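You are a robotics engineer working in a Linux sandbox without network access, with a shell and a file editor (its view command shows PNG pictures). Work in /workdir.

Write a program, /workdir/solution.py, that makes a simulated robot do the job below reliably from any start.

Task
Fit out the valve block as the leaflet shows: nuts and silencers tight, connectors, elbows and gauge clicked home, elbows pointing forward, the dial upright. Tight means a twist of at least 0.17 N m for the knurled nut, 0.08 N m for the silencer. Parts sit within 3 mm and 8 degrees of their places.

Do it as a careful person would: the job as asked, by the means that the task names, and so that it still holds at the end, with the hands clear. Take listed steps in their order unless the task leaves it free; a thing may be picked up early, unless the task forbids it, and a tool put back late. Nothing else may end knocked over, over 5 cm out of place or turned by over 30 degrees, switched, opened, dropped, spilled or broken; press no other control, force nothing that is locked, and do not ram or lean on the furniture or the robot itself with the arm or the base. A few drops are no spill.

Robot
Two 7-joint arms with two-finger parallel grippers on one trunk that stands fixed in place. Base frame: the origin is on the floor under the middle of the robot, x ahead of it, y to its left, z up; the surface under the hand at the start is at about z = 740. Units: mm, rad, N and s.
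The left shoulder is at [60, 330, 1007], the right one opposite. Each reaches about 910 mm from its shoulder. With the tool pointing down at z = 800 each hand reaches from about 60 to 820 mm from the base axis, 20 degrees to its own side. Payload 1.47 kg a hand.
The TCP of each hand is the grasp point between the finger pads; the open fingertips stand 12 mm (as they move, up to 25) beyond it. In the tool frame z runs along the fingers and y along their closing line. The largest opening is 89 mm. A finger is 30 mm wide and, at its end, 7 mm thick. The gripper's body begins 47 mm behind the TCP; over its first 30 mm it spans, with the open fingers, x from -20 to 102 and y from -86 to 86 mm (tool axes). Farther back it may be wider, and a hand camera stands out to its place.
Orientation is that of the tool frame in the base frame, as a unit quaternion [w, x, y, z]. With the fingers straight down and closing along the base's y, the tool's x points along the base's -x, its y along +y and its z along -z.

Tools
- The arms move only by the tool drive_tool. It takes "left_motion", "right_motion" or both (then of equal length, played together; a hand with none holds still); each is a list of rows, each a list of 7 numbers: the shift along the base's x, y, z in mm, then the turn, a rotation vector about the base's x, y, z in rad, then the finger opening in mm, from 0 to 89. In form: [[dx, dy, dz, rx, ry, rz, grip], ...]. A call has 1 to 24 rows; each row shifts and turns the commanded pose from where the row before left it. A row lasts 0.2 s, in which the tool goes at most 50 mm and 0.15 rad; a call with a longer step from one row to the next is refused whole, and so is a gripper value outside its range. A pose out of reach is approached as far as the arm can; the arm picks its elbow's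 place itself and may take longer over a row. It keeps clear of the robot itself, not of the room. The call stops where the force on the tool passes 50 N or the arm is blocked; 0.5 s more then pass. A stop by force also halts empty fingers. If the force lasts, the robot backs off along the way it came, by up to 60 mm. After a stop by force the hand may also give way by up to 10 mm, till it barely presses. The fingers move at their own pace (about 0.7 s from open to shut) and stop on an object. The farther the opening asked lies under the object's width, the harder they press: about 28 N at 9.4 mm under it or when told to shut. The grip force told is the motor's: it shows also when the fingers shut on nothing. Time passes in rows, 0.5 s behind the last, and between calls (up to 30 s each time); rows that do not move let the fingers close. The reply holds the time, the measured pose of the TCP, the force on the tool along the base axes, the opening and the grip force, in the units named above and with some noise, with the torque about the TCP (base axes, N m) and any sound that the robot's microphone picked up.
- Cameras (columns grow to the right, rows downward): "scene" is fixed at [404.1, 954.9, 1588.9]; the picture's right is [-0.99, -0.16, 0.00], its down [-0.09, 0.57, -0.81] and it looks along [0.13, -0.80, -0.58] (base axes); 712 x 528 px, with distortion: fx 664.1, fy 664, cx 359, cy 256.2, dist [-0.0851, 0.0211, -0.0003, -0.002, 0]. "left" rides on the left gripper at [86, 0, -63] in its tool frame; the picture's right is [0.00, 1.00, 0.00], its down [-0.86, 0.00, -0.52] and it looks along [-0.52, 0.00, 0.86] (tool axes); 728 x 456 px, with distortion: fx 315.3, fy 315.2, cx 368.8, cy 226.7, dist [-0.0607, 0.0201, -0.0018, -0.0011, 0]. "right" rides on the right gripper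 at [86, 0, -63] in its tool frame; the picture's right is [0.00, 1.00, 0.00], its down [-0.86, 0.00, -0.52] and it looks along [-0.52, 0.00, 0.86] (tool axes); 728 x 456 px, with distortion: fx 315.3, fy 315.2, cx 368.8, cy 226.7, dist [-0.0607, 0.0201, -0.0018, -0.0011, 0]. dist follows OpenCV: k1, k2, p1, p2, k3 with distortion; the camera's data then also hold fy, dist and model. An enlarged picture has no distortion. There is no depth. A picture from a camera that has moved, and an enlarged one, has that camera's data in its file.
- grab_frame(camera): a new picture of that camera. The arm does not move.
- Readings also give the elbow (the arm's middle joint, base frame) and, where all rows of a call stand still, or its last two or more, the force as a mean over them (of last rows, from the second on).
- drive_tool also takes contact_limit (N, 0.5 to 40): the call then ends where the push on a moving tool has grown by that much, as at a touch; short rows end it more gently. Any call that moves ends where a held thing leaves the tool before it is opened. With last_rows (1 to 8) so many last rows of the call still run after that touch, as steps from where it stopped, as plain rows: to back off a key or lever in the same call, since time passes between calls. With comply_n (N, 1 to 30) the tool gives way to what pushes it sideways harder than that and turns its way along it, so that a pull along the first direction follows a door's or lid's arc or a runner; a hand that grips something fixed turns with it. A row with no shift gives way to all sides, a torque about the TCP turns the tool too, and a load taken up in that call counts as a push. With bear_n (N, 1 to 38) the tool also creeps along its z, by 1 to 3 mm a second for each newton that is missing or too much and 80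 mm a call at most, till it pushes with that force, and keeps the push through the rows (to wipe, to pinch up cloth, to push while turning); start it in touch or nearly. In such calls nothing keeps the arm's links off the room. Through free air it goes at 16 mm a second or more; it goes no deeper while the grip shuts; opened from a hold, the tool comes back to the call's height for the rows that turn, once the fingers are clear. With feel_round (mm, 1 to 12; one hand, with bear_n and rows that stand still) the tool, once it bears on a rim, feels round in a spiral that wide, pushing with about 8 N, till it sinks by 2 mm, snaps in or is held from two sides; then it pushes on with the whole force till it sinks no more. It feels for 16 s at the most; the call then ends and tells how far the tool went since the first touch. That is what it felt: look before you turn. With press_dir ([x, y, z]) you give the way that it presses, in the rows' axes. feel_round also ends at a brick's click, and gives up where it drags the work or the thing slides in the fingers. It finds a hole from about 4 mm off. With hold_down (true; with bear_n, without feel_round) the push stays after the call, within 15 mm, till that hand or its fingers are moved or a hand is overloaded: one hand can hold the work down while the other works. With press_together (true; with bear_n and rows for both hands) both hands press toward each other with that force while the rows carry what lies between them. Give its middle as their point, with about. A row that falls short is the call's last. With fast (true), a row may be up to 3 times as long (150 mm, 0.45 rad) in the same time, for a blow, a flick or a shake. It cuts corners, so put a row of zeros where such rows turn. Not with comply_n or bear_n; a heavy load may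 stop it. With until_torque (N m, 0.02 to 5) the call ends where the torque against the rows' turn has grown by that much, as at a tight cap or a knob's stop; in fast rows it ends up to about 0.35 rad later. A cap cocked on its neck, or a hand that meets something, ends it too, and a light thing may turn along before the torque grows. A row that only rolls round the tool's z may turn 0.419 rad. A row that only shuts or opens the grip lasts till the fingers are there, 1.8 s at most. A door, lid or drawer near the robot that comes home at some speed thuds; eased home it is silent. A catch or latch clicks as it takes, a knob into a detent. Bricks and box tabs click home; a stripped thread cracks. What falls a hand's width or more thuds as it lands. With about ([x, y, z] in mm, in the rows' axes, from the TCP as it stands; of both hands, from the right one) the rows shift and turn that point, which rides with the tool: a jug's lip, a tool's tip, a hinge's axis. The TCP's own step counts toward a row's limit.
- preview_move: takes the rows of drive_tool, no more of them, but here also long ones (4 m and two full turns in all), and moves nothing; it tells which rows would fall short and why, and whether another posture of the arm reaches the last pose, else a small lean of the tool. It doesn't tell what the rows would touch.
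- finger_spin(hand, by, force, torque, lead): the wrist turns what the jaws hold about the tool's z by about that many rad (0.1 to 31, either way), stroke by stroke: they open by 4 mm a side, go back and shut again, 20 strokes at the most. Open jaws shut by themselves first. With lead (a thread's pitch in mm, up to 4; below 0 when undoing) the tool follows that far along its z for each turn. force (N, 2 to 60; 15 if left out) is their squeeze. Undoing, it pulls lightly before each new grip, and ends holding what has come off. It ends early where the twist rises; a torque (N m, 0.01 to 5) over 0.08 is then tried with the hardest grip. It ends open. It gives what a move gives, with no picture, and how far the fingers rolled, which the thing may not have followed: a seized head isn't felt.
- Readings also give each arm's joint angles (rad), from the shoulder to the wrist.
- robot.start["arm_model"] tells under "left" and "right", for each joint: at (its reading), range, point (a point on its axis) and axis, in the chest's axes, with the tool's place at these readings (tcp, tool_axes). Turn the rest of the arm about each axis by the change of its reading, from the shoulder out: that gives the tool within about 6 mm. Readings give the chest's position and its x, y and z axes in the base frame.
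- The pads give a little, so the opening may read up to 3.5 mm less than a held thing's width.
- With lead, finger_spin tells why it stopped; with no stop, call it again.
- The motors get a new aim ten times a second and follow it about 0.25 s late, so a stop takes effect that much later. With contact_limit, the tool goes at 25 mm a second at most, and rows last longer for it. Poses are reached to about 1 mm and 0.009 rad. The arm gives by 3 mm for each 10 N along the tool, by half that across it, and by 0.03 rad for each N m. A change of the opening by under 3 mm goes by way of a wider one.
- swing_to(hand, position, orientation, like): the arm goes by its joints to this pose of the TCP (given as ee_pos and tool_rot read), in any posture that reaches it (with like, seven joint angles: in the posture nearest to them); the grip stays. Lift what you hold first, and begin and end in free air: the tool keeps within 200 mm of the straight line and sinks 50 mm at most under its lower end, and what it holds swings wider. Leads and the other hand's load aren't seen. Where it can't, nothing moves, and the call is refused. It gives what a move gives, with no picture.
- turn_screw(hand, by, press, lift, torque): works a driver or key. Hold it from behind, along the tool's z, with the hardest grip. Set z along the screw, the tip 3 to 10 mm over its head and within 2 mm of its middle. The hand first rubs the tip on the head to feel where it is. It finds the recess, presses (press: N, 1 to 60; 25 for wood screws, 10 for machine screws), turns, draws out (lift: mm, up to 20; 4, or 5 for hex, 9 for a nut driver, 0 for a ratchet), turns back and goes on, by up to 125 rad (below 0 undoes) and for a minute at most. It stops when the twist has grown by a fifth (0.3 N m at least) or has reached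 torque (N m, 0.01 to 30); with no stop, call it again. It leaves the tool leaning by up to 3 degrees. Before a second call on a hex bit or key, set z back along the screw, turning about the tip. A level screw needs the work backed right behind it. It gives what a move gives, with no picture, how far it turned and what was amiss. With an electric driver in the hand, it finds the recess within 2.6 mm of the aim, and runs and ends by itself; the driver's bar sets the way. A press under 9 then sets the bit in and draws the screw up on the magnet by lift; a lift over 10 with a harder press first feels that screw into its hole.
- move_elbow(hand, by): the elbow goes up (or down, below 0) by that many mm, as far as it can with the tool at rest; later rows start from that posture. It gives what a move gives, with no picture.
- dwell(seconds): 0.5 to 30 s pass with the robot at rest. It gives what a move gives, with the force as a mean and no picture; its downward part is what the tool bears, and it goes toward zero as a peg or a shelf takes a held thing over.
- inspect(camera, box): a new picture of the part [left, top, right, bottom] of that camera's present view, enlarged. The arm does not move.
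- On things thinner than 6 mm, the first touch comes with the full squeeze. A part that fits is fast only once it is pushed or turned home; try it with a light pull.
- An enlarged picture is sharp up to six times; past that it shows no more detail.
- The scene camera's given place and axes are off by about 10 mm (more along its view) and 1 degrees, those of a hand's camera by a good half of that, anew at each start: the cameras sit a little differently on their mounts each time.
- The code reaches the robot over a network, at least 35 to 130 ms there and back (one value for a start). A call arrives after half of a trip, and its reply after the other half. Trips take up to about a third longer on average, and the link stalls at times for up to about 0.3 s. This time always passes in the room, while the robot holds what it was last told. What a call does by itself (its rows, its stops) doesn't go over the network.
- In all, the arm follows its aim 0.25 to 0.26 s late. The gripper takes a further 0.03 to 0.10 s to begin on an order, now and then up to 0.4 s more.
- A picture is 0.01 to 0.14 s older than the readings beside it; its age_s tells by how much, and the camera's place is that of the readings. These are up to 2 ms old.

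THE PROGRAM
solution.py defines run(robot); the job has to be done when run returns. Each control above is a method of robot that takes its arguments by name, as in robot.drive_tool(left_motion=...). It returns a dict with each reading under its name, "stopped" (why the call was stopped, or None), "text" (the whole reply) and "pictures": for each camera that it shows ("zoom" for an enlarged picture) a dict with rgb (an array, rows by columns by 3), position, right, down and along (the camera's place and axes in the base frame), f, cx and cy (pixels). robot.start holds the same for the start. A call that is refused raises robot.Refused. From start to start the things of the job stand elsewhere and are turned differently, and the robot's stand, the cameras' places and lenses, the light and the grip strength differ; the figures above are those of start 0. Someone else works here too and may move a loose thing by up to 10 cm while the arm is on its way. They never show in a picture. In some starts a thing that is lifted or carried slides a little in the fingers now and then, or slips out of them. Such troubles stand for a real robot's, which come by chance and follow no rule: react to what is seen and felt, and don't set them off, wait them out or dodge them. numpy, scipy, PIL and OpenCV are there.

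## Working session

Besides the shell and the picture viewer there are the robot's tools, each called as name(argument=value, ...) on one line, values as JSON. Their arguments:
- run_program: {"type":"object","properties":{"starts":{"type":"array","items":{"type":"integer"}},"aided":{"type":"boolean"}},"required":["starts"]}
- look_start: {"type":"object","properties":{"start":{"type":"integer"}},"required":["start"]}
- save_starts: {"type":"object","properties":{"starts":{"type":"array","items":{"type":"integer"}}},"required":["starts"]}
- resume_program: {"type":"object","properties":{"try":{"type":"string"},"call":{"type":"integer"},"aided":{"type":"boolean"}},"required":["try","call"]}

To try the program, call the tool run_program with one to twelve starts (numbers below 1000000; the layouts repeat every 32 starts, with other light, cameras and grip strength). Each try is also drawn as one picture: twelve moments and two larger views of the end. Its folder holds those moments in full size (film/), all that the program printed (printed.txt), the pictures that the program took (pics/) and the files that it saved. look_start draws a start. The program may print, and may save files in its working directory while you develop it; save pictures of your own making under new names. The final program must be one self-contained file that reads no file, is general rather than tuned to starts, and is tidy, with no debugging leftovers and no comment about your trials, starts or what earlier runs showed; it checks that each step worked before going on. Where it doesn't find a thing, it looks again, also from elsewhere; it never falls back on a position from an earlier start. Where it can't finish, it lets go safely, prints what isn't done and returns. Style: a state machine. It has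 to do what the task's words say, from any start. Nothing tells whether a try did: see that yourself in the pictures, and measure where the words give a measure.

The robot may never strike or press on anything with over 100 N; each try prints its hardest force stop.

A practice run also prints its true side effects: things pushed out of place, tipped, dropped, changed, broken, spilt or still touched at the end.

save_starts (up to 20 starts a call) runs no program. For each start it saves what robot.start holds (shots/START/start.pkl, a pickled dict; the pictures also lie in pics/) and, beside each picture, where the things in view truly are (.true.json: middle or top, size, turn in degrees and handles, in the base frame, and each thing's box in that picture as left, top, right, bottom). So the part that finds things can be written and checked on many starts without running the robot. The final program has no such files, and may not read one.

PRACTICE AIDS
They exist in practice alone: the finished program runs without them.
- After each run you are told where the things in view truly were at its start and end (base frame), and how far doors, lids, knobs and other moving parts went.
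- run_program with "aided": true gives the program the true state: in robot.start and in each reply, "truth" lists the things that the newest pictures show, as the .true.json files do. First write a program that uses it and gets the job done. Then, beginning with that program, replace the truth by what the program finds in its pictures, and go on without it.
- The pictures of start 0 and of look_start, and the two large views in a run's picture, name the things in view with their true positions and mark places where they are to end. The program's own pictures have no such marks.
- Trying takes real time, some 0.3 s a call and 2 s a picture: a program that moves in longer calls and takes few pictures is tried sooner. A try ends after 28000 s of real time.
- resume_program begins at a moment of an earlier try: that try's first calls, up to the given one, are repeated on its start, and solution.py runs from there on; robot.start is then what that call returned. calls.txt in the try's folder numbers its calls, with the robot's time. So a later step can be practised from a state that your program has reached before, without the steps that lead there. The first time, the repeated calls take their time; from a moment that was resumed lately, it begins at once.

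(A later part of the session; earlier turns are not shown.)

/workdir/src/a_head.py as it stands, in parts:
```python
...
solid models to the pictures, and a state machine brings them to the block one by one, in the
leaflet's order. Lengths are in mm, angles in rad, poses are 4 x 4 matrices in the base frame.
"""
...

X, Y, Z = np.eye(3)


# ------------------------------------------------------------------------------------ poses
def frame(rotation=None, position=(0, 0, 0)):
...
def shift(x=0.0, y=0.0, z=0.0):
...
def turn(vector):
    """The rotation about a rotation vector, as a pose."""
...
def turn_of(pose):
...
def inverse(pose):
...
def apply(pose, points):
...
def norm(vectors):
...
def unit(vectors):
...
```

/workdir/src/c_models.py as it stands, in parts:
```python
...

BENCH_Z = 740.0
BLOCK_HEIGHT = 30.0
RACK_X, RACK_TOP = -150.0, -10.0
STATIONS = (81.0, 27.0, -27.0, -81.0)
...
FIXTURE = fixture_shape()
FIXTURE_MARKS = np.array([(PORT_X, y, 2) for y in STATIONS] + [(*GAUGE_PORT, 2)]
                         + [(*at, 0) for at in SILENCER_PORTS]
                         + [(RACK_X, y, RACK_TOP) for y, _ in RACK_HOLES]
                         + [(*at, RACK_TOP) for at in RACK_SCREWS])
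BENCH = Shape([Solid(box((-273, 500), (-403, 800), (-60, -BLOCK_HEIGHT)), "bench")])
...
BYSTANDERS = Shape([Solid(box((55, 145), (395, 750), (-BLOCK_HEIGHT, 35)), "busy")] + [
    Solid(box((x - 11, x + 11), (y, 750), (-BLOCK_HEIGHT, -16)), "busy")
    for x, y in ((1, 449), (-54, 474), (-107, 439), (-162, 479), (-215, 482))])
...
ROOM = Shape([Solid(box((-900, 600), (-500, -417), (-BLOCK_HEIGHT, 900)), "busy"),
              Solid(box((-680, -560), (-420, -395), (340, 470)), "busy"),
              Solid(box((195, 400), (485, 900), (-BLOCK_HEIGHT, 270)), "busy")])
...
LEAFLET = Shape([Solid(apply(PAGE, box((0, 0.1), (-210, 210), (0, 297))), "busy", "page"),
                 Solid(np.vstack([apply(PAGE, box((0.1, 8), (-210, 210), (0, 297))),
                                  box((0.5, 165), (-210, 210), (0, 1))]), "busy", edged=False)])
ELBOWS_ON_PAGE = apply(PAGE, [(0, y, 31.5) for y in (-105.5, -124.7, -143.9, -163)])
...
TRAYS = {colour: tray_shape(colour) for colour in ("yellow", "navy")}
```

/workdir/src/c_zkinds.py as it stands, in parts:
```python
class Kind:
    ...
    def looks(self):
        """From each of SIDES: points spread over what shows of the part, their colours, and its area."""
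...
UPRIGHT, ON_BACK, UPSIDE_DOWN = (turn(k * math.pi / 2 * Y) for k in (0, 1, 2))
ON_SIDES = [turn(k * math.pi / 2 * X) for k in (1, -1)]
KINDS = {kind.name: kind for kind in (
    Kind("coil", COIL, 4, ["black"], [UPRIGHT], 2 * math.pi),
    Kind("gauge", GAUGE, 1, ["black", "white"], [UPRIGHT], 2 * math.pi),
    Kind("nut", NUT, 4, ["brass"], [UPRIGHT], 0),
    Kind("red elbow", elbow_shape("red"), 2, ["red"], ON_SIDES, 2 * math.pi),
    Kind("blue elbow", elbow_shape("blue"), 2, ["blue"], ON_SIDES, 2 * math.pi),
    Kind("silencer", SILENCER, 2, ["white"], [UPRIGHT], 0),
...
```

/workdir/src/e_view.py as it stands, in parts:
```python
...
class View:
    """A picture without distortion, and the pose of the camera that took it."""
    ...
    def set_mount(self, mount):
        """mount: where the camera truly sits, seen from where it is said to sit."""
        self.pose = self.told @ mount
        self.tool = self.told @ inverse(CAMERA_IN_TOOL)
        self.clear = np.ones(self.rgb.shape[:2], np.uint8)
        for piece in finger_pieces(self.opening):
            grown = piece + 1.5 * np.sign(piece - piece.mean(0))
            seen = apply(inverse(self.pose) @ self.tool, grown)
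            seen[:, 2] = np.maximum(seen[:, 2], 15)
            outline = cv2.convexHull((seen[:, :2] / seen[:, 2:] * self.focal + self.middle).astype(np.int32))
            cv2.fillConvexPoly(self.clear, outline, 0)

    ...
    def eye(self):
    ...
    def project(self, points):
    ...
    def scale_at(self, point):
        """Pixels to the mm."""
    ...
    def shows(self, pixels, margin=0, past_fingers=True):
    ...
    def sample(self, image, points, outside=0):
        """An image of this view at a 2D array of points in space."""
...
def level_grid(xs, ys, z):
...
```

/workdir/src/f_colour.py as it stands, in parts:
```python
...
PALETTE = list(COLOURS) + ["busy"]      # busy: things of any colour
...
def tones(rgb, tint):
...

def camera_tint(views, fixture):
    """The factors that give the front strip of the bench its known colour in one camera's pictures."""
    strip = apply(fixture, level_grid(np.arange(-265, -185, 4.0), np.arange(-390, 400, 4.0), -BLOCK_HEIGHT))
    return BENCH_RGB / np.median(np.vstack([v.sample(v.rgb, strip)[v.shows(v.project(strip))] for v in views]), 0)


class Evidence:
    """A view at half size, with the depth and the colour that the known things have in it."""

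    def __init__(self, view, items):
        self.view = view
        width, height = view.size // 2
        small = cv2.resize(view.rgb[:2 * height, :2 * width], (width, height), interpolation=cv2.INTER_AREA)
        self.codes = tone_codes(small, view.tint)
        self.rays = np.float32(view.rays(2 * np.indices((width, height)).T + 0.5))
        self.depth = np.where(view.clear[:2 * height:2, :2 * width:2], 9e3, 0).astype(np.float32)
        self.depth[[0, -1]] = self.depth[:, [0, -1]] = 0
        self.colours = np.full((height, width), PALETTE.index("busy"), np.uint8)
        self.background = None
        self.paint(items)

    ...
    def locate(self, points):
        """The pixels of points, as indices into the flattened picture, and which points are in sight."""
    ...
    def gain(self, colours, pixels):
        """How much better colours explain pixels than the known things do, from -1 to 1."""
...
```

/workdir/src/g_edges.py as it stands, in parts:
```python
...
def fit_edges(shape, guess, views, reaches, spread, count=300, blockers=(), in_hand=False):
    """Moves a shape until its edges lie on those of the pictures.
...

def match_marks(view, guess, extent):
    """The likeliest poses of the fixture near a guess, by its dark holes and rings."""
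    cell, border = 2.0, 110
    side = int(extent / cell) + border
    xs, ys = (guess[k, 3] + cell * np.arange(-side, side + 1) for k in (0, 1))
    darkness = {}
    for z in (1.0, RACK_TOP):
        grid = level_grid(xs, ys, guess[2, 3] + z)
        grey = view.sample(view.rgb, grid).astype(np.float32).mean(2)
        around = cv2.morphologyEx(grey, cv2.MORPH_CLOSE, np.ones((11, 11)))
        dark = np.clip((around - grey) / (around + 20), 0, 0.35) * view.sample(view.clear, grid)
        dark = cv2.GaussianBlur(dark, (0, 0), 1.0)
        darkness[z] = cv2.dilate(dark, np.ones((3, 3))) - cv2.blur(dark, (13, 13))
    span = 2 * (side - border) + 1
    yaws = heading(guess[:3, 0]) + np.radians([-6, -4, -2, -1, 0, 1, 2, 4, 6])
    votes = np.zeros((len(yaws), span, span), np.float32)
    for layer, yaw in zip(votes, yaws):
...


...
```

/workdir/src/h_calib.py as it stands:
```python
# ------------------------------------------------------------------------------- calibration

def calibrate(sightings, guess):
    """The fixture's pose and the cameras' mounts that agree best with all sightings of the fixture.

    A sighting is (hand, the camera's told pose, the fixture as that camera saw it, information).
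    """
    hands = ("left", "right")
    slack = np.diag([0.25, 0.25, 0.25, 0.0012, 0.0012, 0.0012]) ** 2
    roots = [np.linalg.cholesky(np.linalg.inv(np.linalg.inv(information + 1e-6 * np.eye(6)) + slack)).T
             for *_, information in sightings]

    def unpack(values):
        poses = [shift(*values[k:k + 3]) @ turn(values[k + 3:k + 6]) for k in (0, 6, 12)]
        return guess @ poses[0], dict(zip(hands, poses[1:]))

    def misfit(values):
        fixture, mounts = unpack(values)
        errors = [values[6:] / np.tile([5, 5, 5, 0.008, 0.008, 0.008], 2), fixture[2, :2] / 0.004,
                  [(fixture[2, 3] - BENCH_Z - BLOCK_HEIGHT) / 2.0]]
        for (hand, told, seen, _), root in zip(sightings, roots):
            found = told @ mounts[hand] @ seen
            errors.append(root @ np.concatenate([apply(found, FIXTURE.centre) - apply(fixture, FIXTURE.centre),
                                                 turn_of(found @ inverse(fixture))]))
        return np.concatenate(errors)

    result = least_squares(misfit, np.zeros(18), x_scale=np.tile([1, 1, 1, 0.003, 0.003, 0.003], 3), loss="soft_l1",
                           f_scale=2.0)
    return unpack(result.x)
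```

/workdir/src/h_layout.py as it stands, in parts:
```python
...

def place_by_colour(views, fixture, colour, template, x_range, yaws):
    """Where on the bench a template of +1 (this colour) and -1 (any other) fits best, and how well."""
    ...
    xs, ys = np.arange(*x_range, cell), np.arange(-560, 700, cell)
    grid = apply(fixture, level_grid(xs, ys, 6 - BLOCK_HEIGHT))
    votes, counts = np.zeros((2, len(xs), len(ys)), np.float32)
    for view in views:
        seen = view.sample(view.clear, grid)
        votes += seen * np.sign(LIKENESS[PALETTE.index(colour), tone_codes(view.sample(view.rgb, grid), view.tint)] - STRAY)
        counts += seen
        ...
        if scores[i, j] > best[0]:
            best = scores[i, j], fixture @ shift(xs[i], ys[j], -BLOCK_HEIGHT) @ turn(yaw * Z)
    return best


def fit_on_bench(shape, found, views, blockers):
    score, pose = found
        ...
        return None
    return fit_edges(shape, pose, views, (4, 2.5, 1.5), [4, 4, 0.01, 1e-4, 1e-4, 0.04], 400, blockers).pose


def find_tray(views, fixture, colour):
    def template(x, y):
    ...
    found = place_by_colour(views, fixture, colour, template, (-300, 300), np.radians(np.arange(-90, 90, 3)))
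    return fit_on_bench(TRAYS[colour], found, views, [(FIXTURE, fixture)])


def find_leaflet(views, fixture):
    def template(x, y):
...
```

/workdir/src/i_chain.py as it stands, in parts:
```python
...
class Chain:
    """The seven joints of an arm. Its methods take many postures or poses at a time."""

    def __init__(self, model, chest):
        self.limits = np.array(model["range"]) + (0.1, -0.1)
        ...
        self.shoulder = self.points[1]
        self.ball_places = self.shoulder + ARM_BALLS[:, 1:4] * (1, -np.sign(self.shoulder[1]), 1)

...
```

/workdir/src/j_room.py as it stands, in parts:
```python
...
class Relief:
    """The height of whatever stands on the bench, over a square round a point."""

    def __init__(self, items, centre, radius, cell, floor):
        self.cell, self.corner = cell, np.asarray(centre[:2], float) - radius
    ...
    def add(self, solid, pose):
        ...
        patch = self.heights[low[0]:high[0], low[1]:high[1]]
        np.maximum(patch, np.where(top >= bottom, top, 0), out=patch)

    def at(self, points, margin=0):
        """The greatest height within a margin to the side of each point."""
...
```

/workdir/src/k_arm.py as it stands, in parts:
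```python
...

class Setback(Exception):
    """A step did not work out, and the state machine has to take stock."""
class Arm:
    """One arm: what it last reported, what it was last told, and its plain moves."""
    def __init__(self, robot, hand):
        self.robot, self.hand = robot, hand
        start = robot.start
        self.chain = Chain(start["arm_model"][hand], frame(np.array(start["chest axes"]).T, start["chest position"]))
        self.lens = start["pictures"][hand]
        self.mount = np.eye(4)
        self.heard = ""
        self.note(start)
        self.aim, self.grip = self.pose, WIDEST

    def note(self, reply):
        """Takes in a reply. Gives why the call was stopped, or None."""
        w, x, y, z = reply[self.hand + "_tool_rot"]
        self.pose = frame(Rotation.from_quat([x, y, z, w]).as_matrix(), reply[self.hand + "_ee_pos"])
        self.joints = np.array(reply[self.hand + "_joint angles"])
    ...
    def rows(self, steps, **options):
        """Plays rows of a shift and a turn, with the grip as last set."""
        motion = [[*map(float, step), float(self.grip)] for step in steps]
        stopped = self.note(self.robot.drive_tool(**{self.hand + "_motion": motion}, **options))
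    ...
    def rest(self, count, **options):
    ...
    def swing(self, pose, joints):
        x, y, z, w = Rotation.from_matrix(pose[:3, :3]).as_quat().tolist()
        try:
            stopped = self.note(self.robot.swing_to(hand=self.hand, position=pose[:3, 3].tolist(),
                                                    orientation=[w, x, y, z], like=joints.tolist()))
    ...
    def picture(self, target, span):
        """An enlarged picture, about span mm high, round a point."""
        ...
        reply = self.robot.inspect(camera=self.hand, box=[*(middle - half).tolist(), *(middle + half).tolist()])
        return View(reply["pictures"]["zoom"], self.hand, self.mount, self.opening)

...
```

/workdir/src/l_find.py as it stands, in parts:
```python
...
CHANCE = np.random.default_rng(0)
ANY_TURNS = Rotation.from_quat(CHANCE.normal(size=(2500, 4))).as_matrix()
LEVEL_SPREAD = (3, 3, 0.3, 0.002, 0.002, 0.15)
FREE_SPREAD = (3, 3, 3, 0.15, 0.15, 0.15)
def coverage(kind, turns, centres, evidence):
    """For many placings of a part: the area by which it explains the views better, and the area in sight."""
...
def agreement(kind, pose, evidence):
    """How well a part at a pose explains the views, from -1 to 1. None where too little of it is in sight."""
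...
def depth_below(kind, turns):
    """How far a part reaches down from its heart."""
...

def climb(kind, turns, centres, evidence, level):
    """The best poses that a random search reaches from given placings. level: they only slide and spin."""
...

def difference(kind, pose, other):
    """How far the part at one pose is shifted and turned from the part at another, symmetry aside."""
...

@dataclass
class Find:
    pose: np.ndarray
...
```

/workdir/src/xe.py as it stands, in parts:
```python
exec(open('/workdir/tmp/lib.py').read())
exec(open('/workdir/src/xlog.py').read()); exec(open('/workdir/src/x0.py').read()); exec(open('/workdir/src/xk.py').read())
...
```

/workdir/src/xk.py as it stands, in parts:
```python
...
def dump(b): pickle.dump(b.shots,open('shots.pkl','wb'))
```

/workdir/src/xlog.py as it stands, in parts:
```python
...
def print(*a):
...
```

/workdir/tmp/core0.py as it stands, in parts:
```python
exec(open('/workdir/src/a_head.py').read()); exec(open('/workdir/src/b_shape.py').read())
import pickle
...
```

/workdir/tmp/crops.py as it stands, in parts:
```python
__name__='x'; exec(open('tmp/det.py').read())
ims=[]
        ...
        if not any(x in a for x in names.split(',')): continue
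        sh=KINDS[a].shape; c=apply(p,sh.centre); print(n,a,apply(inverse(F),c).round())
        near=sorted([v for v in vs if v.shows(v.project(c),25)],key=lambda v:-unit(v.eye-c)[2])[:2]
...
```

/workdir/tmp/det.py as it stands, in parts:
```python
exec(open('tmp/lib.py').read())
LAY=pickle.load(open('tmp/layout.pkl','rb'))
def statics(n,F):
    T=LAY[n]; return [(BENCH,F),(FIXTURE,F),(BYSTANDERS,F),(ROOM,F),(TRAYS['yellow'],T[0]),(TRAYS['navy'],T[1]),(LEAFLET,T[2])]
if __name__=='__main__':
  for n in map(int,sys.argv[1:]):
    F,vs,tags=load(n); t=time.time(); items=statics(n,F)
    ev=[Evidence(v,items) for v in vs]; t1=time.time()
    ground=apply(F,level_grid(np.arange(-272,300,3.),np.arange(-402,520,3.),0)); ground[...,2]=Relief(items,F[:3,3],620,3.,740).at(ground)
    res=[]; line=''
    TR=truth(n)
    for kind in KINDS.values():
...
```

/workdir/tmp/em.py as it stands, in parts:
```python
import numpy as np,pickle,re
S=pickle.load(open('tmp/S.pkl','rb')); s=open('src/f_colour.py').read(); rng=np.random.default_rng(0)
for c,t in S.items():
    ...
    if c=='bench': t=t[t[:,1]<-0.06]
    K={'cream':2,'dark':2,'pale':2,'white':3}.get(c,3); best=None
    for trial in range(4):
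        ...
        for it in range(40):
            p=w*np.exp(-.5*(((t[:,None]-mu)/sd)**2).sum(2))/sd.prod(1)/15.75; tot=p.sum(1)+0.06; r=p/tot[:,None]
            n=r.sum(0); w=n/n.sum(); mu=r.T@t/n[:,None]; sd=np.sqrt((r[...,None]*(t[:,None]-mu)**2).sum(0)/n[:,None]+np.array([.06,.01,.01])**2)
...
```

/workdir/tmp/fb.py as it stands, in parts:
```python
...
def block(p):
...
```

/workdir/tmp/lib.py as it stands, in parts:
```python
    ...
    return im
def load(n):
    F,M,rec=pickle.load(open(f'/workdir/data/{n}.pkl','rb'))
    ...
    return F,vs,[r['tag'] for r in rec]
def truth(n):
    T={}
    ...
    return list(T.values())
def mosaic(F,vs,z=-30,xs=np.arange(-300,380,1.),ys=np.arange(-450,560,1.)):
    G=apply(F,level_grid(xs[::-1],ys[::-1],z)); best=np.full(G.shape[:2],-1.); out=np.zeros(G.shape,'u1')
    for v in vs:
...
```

View /workdir/tmp/m.png

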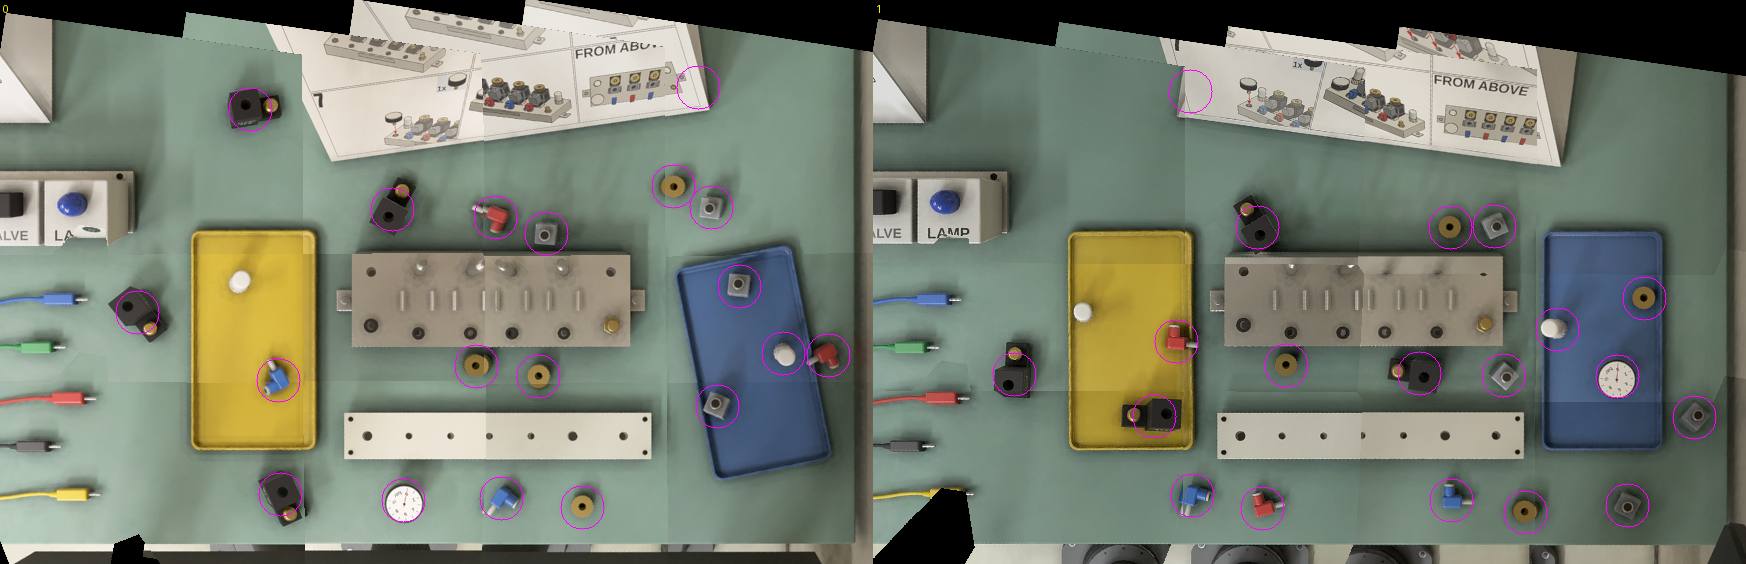

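```bash
cd /workdir; python3 - <<'E'
import re
def sub(f,*pairs):
    s=open(f).read()
    for a,b in pairs:
        assert a in s,(f,a)
        s=s.replace(a,b)
    open(f,'w').write(s)
sub('src/a_head.py',("poses are 4 x 4 matrices in the base frame.","poses are 4 x 4 matrices in the block's frame."),("X, Y, Z = np.eye(3)\n","X, Y, Z = np.eye(3)\nHERE = np.eye(4)\n"))
s=open('src/c_models.py').read()
s=s.replace("BENCH_Z = 740.0\nBLOCK_HEIGHT = 30.0\n","BENCH_Z = -30.0\nBLOCK_OVER_FLOOR = 770.0\n").replace("-BLOCK_HEIGHT","BENCH_Z")
s=s.replace('''box((0.1, 8), (-210, 210), (0, 297))),
                                  box((0.5, 165), (-210, 210), (0, 1))])''','''box((0.1, 8), (-215, 215), (0, 300))),
                                  box((0.5, 175), (-215, 215), (0, 1))])''')
open('src/c_models.py','w').write(s)
s=open('src/e_view.py').read()
a=s.index("    def __init__"); b=s.index("        self.clear = np.ones")
s=s[:a]+'''    def __init__(self, picture, arm):
        self.rgb = picture["rgb"]
        self.arm, self.opening = arm, arm.opening
        self.focal = float(picture["f"])
        self.middle = np.array([picture["cx"], picture["cy"]], float)
        self.size = np.array(self.rgb.shape[1::-1])
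        axes = np.stack([picture["right"], picture["down"], picture["along"]], 1)
        self.told = frame(Rotation.from_matrix(axes).as_matrix(), picture["position"])
        self.settle()

    def settle(self):
        """Takes over what is known by now of the robot's stand and of the camera."""
        self.pose = self.arm.base @ self.told @ self.arm.mount
        self.tool = self.arm.base @ self.told @ inverse(CAMERA_IN_TOOL)
        self.tint = self.arm.tint
'''+s[b:]
open('src/e_view.py','w').write(s)
sub('src/f_colour.py',("def camera_tint(views, fixture):","def camera_tint(views):"),("apply(fixture, level_grid(np.arange(-265, -185, 4.0), np.arange(-390, 400, 4.0), -BLOCK_HEIGHT))","level_grid(np.arange(-265, -185, 4.0), np.arange(-390, 400, 4.0), BENCH_Z)"))
sub('src/h_layout.py',("def place_by_colour(views, fixture, colour,","def place_by_colour(views, colour,"),("apply(fixture, level_grid(xs, ys, 6 - BLOCK_HEIGHT))","level_grid(xs, ys, BENCH_Z + 6)"),("fixture @ shift(xs[i], ys[j], -BLOCK_HEIGHT)","shift(xs[i], ys[j], BENCH_Z)"),
 ("def fit_on_bench(shape, found, views, blockers):","def fit_on_bench(shape, found, views):"),("400, blockers).pose","400, [(FIXTURE, HERE)]).pose"),("def find_tray(views, fixture, colour)","def find_tray(views, colour)"),("place_by_colour(views, fixture, ","place_by_colour(views, "),(", views, [(FIXTURE, fixture)])",", views)"),("def find_leaflet(views, fixture)","def find_leaflet(views)"),
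 ("        seen = view.sample(view.clear, grid)\n","        seen = view.sample(view.clear, grid)\n"))
s=open('src/g_edges.py').read()
a=s.index("def match_marks")
s=s[:a]+'''def match_marks(view, height, extent):
    """The likeliest poses of the fixture near its expected place, by its dark holes and rings."""
    cell, border = 2.0, 110
    side = int(extent / cell) + border
    steps = cell * np.arange(-side, side + 1)
    darkness = {}
    for z in (1.0, RACK_TOP):
        grid = level_grid(steps, steps, height + z)
        grey = view.sample(view.rgb, grid).astype(np.float32).mean(2)
        around = cv2.morphologyEx(grey, cv2.MORPH_CLOSE, np.ones((11, 11)))
        dark = np.clip((around - grey) / (around + 20), 0, 0.35) * view.sample(view.clear, grid)
        dark = cv2.GaussianBlur(dark, (0, 0), 1.0)
        darkness[z] = cv2.dilate(dark, np.ones((3, 3))) - cv2.blur(dark, (13, 13))
    span = 2 * (side - border) + 1
    yaws = np.radians([-6, -4, -2, -1, 0, 1, 2, 4, 6])
    votes = np.zeros((len(yaws), span, span), np.float32)
    for layer, yaw in zip(votes, yaws):
        for mark in apply(turn(yaw * Z), FIXTURE_MARKS):
            i, j = np.round(mark[:2] / cell).astype(int) + border
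            layer += darkness[1.0 if mark[2] > -1 else RACK_TOP][i:i + span, j:j + span]
    matches = []
    for _ in range(2):
        k, i, j = np.unravel_index(votes.argmax(), votes.shape)
        matches.append((votes[k, i, j], shift(steps[i + border], steps[j + border], height) @ turn(yaws[k] * Z)))
        votes[:, max(i - 6, 0):i + 7, max(j - 6, 0):j + 7] = -9
    return matches


def sight_fixture(view, extent):
    """The fixture's pose as one picture tells it, or None where too little of it shows."""
    matches = [match for height in (-10, 0, 10) for match in match_marks(view, height, extent)]
    fits = []
    for _, pose in sorted(matches, key=lambda match: -match[0])[:4]:
        if view.shows(view.project(apply(pose, FIXTURE_MARKS))).sum() >= 7:
            fits.append(fit_edges(FIXTURE, pose, [view], (5, 4, 3, 2, 1.2, 0.8, 0.6), [6, 6, 8, 0.015, 0.015, 0.02], 900))
            if fits[-1].support > 0.85:
                break
    return max((fit for fit in fits if fit.support > 0.72), key=lambda fit: fit.support, default=None)


'''
open('src/g_edges.py','w').write(s)
open('src/h_calib.py','w').write('''# ------------------------------------------------------------------------------- calibration

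def calibrate(sightings, arms):
    """Sets the robot's stand and the cameras' mounts so that they agree best with sightings of the fixture.

    A sighting is a view and the fixture's fit in it.
    """
    slack = np.diag([0.25, 0.25, 0.25, 0.0012, 0.0012, 0.0012]) ** 2
    roots = [np.linalg.cholesky(np.linalg.inv(np.linalg.inv(fit.information + 1e-6 * np.eye(6)) + slack)).T
             for _, fit in sightings]

    def unpack(values):
        poses = [shift(*values[k:k + 3]) @ turn(values[k + 3:k + 6]) for k in (0, 6, 12)]
        return poses[0] @ arms[0].base, dict(zip(arms, poses[1:]))

    def misfit(values):
        base, mounts = unpack(values)
        errors = [values[6:] / np.tile([5, 5, 5, 0.008, 0.008, 0.008], 2), base[2, :2] / 0.004,
                  [(inverse(base)[2, 3] - BLOCK_OVER_FLOOR) / 2.0]]
        for (view, fit), root in zip(sightings, roots):
            found = base @ view.told @ mounts[view.arm] @ inverse(view.pose) @ fit.pose
            errors.append(root @ np.concatenate([apply(found, FIXTURE.centre) - FIXTURE.centre, turn_of(found)]))
        return np.concatenate(errors)

    result = least_squares(misfit, np.zeros(18), x_scale=np.tile([1, 1, 1, 0.003, 0.003, 0.003], 3), loss="soft_l1",
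                           f_scale=2.0)
    base, mounts = unpack(result.x)
    for arm in arms:
        arm.set_stand(base, mounts[arm])


''')
sub('src/j_room.py',('''    def __init__(self, items, centre, radius, cell, floor):''','''    def __init__(self, items, centre, radius, cell, floor=BENCH_Z):'''),("np.where(top >= bottom, top, 0)","np.where(top >= bottom, top, BENCH_Z)"))
sub('src/k_arm.py',('''        start = robot.start
        self.chain = Chain(start["arm_model"][hand], frame(np.array(start["chest axes"]).T, start["chest position"]))
        self.lens = start["pictures"][hand]
        self.mount = np.eye(4)
        self.heard = ""
        self.note(start)
        self.aim, self.grip = self.pose, WIDEST
''','''        self.side = 1 if hand == "left" else -1
        self.lens, self.tint = robot.start["pictures"][hand], None
        self.base, self.heard = HERE, ""
        self.note(robot.start)
        self.aim, self.grip = self.pose, WIDEST
        self.set_stand(inverse(shift(*MIDDLE_OF_REACH, BLOCK_OVER_FLOOR)), HERE)

    def set_stand(self, base, mount):
        """base: the robot's base frame. mount: where the camera sits, seen from where it is said to sit."""
        change, start = base @ inverse(self.base), self.robot.start
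        self.base, self.mount, self.pose, self.aim = base, mount, change @ self.pose, change @ self.aim
        chest = frame(np.array(start["chest axes"]).T, start["chest position"])
        self.chain = Chain(start["arm_model"][self.hand], base @ chest, self.side)
'''),("self.pose = frame(Rotation.from_quat","self.pose = self.base @ frame(Rotation.from_quat"),
("motion = [[*map(float, step), float(self.grip)] for step in steps]","motion = [[*(np.reshape(step, (2, 3)) @ self.base[:3, :3]).ravel().tolist(), float(self.grip)] for step in steps]"),
("        x, y, z, w = Rotation.from_matrix(pose[:3, :3]).as_quat().tolist()","        told = inverse(self.base) @ pose\n        x, y, z, w = Rotation.from_matrix(told[:3, :3]).as_quat().tolist()"),("position=pose[:3, 3].tolist()","position=told[:3, 3].tolist()"),
('self.hand, self.mount, self.opening)','self)'),
("class Setback(","MIDDLE_OF_REACH = (570, -140)       # the search for the block begins round this point of the base frame\n\n\nclass Setback("))
sub('src/i_chain.py',("def __init__(self, model, chest):","def __init__(self, model, chest, side):"),("(1, -np.sign(self.shoulder[1]), 1)","(1, -side, 1)"))
sub('src/c_zkinds.py',('''["red"], ON_SIDES,''','''["red"], ON_SIDES + [UPSIDE_DOWN],'''),('''["blue"], ON_SIDES,''','''["blue"], ON_SIDES + [UPSIDE_DOWN],'''))

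s=open('src/l_find.py').read()
a=s.index("def climb("); b=s.index("def difference")
s=s[:a]+'''def climb(kind, turns, centres, evidence, ground=None):
    """The best poses that a random search reaches from given placings. On a ground, they only slide and spin."""
    def settle(turns, centres):
        lowest = depth_below(kind, turns)
        if ground is None:
            centres[:, 2] = np.maximum(centres[:, 2], BENCH_Z - 0.5 + lowest)
        else:
            level = ground.at(centres)
            in_hole = (turns[:, 2, 2] > 0.9) & (level > RACK_TOP - 1)
            centres[:, 2] = level + np.where(in_hole, kind.heart[2], lowest)
        return coverage(kind, turns, centres, evidence)[0]

    tries = 20
    runners, free, steps = (30, np.ones(6), (3.5, 3, 2.5, 2, 1.5, 1.2, 0.8)) if ground is None else \\
        (10, np.array([1, 1, 0, 0, 0, 1]), (3.5, 2.5, 1.6, 1.0))
    best = np.argsort(-settle(turns, centres))[:runners]
    for step in steps:
        moves = CHANCE.normal(size=(len(best), tries, 6)) * step * free
        moves[:, 0] = 0
        turns = Rotation.from_rotvec(moves[..., 3:].reshape(-1, 3) / 16).as_matrix() @ np.repeat(turns[best], tries, 0)
        centres = (centres[best, None] + moves[..., :3]).reshape(-1, 3)
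        scores = settle(turns, centres)
        best = scores.reshape(-1, tries).argmax(1) + np.arange(0, len(scores), tries)
    return [frame(turns[k], centres[k] - turns[k] @ kind.heart) for k in best[np.argsort(-scores[best])]]


'''+s[b:]
a=s.index("@dataclass\nclass Find")
s=s[:a]+'''@dataclass(eq=False)
class Part:
    kind: Kind
    pose: np.ndarray
    level: bool = True          # it rests on a level face
    agreement: float = 1.0
    support: float = 1.0
    seat: object = None         # where it is fitted

    @property
    def heart(self):
        return apply(self.pose, self.kind.heart)

    @property
    def item(self):
        return self.kind.shape, self.pose

    @property
    def merit(self):
        return 0.6 * self.agreement + self.support + 0.05 * self.level

    @property
    def likely(self):
        return self.agreement > 0.12 and self.support > 0.5 and self.merit > 0.85


def sharpen(kind, pose, level, evidence, blockers):
    """The part that a rough pose leads to, made exact by its edges."""
    views = [seen.view for seen in evidence[:4]]
    fit = fit_edges(kind.shape, pose, views, (2, 1.3, 0.8, 0.5), LEVEL_SPREAD if level else FREE_SPREAD, 160, blockers)
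    return Part(kind, fit.pose, level, agreement(kind, fit.pose, evidence) or -1.0, fit.support)


def find_at(kind, spot, evidence, ground, blockers, known=None):
    """The part that suits the views best near a spot. known: what was found there before."""
    def placings(turns, reach):
        centres = spot + CHANCE.uniform(-reach, reach, (len(turns), 3)) * kind.shape.radius
        centres[:, 2] = ground.at(centres) + depth_below(kind, turns) + CHANCE.uniform(0, 6, len(turns))
        return turns, centres

    def convincing():
        return finds and max(find.merit for find in finds) > 1.3

    finds = [sharpen(kind, known.pose, known.level, evidence, blockers)] if known else []
    if not convincing():
        yaws = Rotation.from_rotvec(np.arange(500)[:, None] * Z * 2.4).as_matrix()
        turns = np.vstack([yaws @ rest[:3, :3] for rest in (UPRIGHT, *kind.rests)])
        finds.append(sharpen(kind, climb(kind, *placings(turns, 0.3), evidence[:3], ground)[0], True, evidence, blockers))
    if not convincing():
        poses = [find.pose for find in finds]
        for pose in climb(kind, *placings(ANY_TURNS, 0.2), evidence[:3]):
            if len(poses) < len(finds) + 3 and all(difference(kind, pose, other)[1] > 0.3 for other in poses[len(finds):]):
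                poses.append(pose)
        finds += [sharpen(kind, pose, False, evidence, blockers) for pose in poses]
    return max(finds, key=lambda find: find.merit)


def hints(kind, evidence, spots):
    """How strongly the views show the kind's colours, unexplained, over each of a grid of spots."""
    width = 0.2 * kind.looks[2].mean() ** 0.5 / norm(spots[1, 0, :2] - spots[0, 0, :2])
    layers = []
    for share in (0.5, 0.9):
        above = np.float32(spots + share * np.ptp(kind.tips @ kind.rests[0][2, :3]) * Z)
        gains, counts = np.zeros((2, *spots.shape[:2]), np.float32)
        for seen in evidence:
            pixels, shown = seen.locate(above)
            gains += shown * np.max([seen.gain(PALETTE.index(colour), pixels) for colour in kind.colours], 0)
            counts += shown
        layers.append(cv2.GaussianBlur(np.where(counts > 0, gains / np.maximum(counts, 1), -0.5), (0, 0), width))
    return np.max(layers, 0)


def best_views(evidence, point, count):
    """The views that show a point, the closest and steepest first."""
    around = np.float32(point + 12 * np.vstack([np.eye(3), -np.eye(3)[:2]]))
    shares = [seen.locate(around)[1].mean() for seen in evidence]
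    order = sorted(range(len(evidence)), key=lambda k: -shares[k] ** 2 * evidence[k].view.scale_at(point)
                   * unit(evidence[k].view.eye - point)[2])
    return [evidence[k] for k in order[:count] if shares[k] > 0.5]


def find_all(kind, evidence, spots, ground, blockers, tries):
    """The parts of a kind that the views show over some spots and that are not yet known, the best first."""
    strengths, finds = hints(kind, evidence, spots), []
    for _ in range(tries):
        cell = np.unravel_index(strengths.argmax(), strengths.shape)
        if strengths[cell] < 0.1:
            break
        near = best_views(evidence, spots[cell] + 12 * Z, 5)
        strengths[norm((spots - spots[cell])[..., :2]) < kind.shape.radius] = -1
        if near:
            find = find_at(kind, spots[cell], near, ground, blockers)
            if find.likely and all(norm(find.heart - other.heart) > 14 for other in finds):
                finds.append(find)
                strengths[norm((spots - find.heart)[..., :2]) < kind.shape.radius] = -1
    return sorted(finds, key=lambda find: -find.merit)


'''
open('src/l_find.py','w').write(s)
E
cat > src/l_world.py <<'E'
# --------------------------------------------------------------------------- what stands where

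class World:
    """What is known of the bench: the furnishings, and the parts that are not in a hand."""

    def __init__(self):
        self.leaflet, self.trays, self.ground = None, {}, None
        self.parts = []
        self.overview_key, self.overview_relief = None, None

    def tall(self):
        """What the arms must keep away from. Till the leaflet is found, it may stand anywhere behind the block."""
        leaflets = [self.leaflet] if self.leaflet is not None else [shift(110, y, BENCH_Z) for y in (-120, 300)]
        return [(ROOM, HERE)] + [(LEAFLET, pose) for pose in leaflets]

    def furnishings(self):
        trays = [(TRAYS[colour], pose) for colour, pose in self.trays.items()]
        return [(BENCH, HERE), (FIXTURE, HERE), (BYSTANDERS, HERE)] + self.tall() + trays

    def items(self, without=()):
        return self.furnishings() + [part.item for part in self.parts if part not in without]

    def loose(self, kind=None):
        return [part for part in self.parts if part.seat is None and kind in (None, part.kind)]

    def overview(self):
        """A coarse relief for moves through the air. It allows for a loose part at any place."""
        fitted = [part.item for part in self.parts if part.seat]
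        if self.overview_key != len(fitted):
            self.overview_key = len(fitted)
            self.overview_relief = Relief([(FIXTURE, HERE), (BYSTANDERS, HERE)] + fitted, (0, 0), 640, 6.0, BENCH_Z + 56)
        return self.overview_relief

    def lay_out(self, views):
        """Finds the leaflet and the trays."""
        leaflet = find_leaflet(views)
        self.leaflet = self.leaflet if leaflet is None else leaflet
        for colour in TRAYS:
            pose = find_tray(views, colour)
            if pose is not None:
                self.trays[colour] = pose
        self.ground = Relief([(FIXTURE, HERE)] + [(TRAYS[colour], pose) for colour, pose in self.trays.items()],
                             (0, 60), 500, 2.0)

    def update(self, views, centre, radius, target=None, held=()):
        """Brings the loose parts round a point up to date. A target is measured anew, and given back if still there."""
        fixed = self.items(without=self.loose())
        evidence = [Evidence(view, fixed) for view in views]
        scores = {part: agreement(part.kind, part.pose, best_views(evidence, part.heart, 3))
                  for part in self.loose() if part is not target and norm(part.heart - centre) < radius + 80}
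        self.parts = [part for part in self.parts if part is not target and (scores.get(part) or 1) > 0.05]
        confirmed = [part for part in self.loose() if scores.get(part)]
        self.paint(evidence, [part for part in self.loose() if part in scores])
        if target:
            near = best_views(evidence, target.heart, 3)
            again = near and find_at(target.kind, target.heart, near, self.ground, self.items(), target)
            target = again if again and again.likely else None
            if target:
                self.parts.append(target)
                confirmed.append(target)
                self.paint(evidence, [target])
        spots = self.spots(centre, radius)
        for kind in KINDS.values():
            self.add_finds(kind, evidence, spots, confirmed, kind.count - sum(part.kind is kind for part in held))
        return target

    def spots(self, centre, radius):
        """A grid of points on the ground round a point."""
        xs, ys = (np.arange(max(middle - radius, low), min(middle + radius, high), 3.0)
                  for middle, low, high in zip(centre, (-272, -402), (340, 560)))
        spots = level_grid(xs, ys, 0)
        spots[..., 2] = self.ground.at(spots)
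        return spots

    def add_finds(self, kind, evidence, spots, confirmed, count):
        """Adds the parts that the views newly show. One too many means that a part out of sight was moved here."""
        room = count - sum(part.kind is kind and bool(part.seat or part in confirmed) for part in self.parts)
        finds = find_all(kind, evidence, spots, self.ground, self.items(), room + 2)[:room] if room > 0 else []
        for find in finds:
            if sum(part.kind is kind for part in self.parts) >= count:
                unseen = [part for part in self.loose(kind) if part not in confirmed and part not in finds]
                self.parts.remove(min(unseen, key=lambda part: norm(part.heart - find.heart)))
            self.parts.append(find)
        self.paint(evidence, finds)

    @staticmethod
    def paint(evidence, parts):
        for seen in evidence if parts else ():
            seen.paint([part.item for part in parts])


E
python3 - <<'E'
s=open('/workdir/tmp/lib.py').read()
a=s.index("def load(n)"); b=s.index("def truth")
s=s[:a]+'''class NoRobot:
    def __init__(s,n): s.start=pickle.load(open(f'/workdir/shots/{n}/start.pkl','rb'))
def load(n):
    F,M,rec=pickle.load(open(f'/workdir/data/{n}.pkl','rb')); rob=NoRobot(n)
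    arms={h:Arm(rob,h) for h in M}
    for h,a in arms.items(): a.set_stand(inverse(F),M[h]); a.opening=89
    vs=[View({**r['pic'],'rgb':cv2.imdecode(r['pic']['rgb'],1)},arms[r['hand']]) for r in rec]
    for a in arms.values(): a.tint=camera_tint([v for v in vs if v.arm is a])
    for v in vs: v.settle()
    return F,vs,[r['tag'] for r in rec]
def save_world(w,f): pickle.dump((w.leaflet,w.trays,[(p.kind.name,p.pose,p.level) for p in w.parts]),open(f,'wb'))
def load_world(n):
    w=World(); w.leaflet,w.trays,ps=pickle.load(open(f'/workdir/tmp/found{n}.pkl','rb')); w.parts=[Part(KINDS[a],p,l) for a,p,l in ps]
    w.ground=Relief([(FIXTURE,HERE)]+[(TRAYS[c],p) for c,p in w.trays.items()],(0,60),500,2.0); return w
'''+s[b:]
s=s.replace("G=apply(F,level_grid(xs[::-1],ys[::-1],z))","G=level_grid(xs[::-1],ys[::-1],z)").replace("def mosaic(F,vs","def mosaic(vs")
open('/workdir/tmp/lib.py','w').write(s)
open('/workdir/tmp/det.py','w').write('''exec(open('tmp/lib.py').read())
for n in map(int,sys.argv[1:]):
    F,vs,tags=load(n); t=time.time(); w=World(); w.lay_out([v for v,g in zip(vs,tags) if g=='survey']); t1=time.time()
    w.update(vs,np.zeros(3),600); TR=truth(n); line=''
    for kind in KINDS.values():
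        line+=' |'+kind.name[:3]+('' if len(w.loose(kind))==kind.count else ' MISSING')
        for f in w.loose(kind):
            c=apply(F@f.pose,kind.shape.centre); d=min([norm(c-q['centre']) for q in TR if q['name'].endswith(kind.name)] or [0])
            if f.merit<1.12 or d>2.5 or not f.level: line+=' %d/%d%s%s'%(f.agreement*100,f.support*100,'' if f.level else '~%d'%np.degrees(math.acos(f.pose[2,2])),'(%.1f)'%d if d>2.5 else '')
    print(n,'%.1f %.1f'%(t1-t,time.time()-t1),line); save_world(w,f'tmp/found{n}.pkl')
''')
open('/workdir/tmp/stats.py','w').write('''exec(open('tmp/lib.py').read())
S={c:[] for c in PALETTE}
for n in sorted(int(f[5:-4]) for f in glob.glob('data/*.pkl')):
    F,vs,tags=load(n); w=load_world(n)
    for v in vs:
        e=Evidence(v,w.items()); T=np.stack(tones(cv2.resize(v.rgb[:452],(364,226),interpolation=cv2.INTER_AREA),v.tint),-1)
        for c,name in enumerate(PALETTE):
            t=T[cv2.erode(np.uint8((e.colours==c)&(e.depth>0)),np.ones((2,2) if name in('pale','dark') else (3,3)))>0]
            if len(t): S[name].append(t[CHANCE.random(len(t))<(0.02 if name in('bench','busy') else 0.05 if name in('yellow','navy','cream','metal') else 1)])
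pickle.dump({c:np.vstack(t) for c,t in S.items() if t},open('tmp/S.pkl','wb'))
''')
s=open('/workdir/tmp/crops.py').read()
s=s.replace("__name__='x'; exec(open('tmp/det.py').read())","exec(open('tmp/lib.py').read())").replace("'rb'))\n","'rb'))[2]\n").replace("apply(inverse(F),c).round()","c.round()")
open('/workdir/tmp/crops.py','w').write(s)
s=open('/workdir/tmp/em.py').read().replace("K={'cream':2,'dark':2,'pale':2,'white':3}","K={'cream':2,'dark':2,'white':4,'brass':4}").replace("tot=p.sum(1)+0.06","tot=p.sum(1)+(0.06 if c in('bench','yellow','navy','cream','metal') else 0.01)")
open('/workdir/tmp/em.py','w').write(s)
E
cat > tmp/all.sh <<'E'
(python3 tmp/det.py 0 2 3 4 5 > tmp/o1 2>&1 & python3 tmp/det.py 6 7 8 9 10 11 > tmp/o2 2>&1; wait); cat tmp/o1 tmp/o2
E
sh tmp/all.sh >/dev/null; python3 tmp/stats.py; python3 tmp/em.py; sh tmp/all.sh
```

```text
0 2.6 7.6  |coi |gau |nut |red 62/82~91 |blu 48/74~93 |sil |con
2 2.7 5.6  |coi 77/98~0 |gau |nut 62/80~170(4.7) |red 54/93~102 |blu |sil |con
3 2.5 6.1  |coi |gau |nut |red |blu 64/91~80 |sil |con
4 3.2 8.7  |coi |gau 73/90~2 |nut 65/92~172 70/85~171(3.5) |red |blu |sil |con
5 2.6 5.3  |coi 48/76 |gau |nut |red 23/75 |blu |sil |con
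6 2.5 7.8  |coi |gau 83/90~51 |nut 58/93~0 |red |blu 49/76 |sil |con
7 2.5 4.1  |coi |gau |nut |red 66/85~103 |blu |sil |con
8 3.1 5.3  |coi |gau |nut |red 45/87~95 |blu |sil |con
9 2.8 7.9  |coi 68/90~0 |gau 78/76~2 |nut |red 37/82 |blu 42/64 |sil |con
10 3.1 6.6  |coi 75/88~0 48/93~0 |gau |nut |red |blu 65/89~73 57/72 |sil 82/62~52 |con
11 2.6 6.3  |coi |gau |nut |red |blu 65/83~91 |sil |con
```

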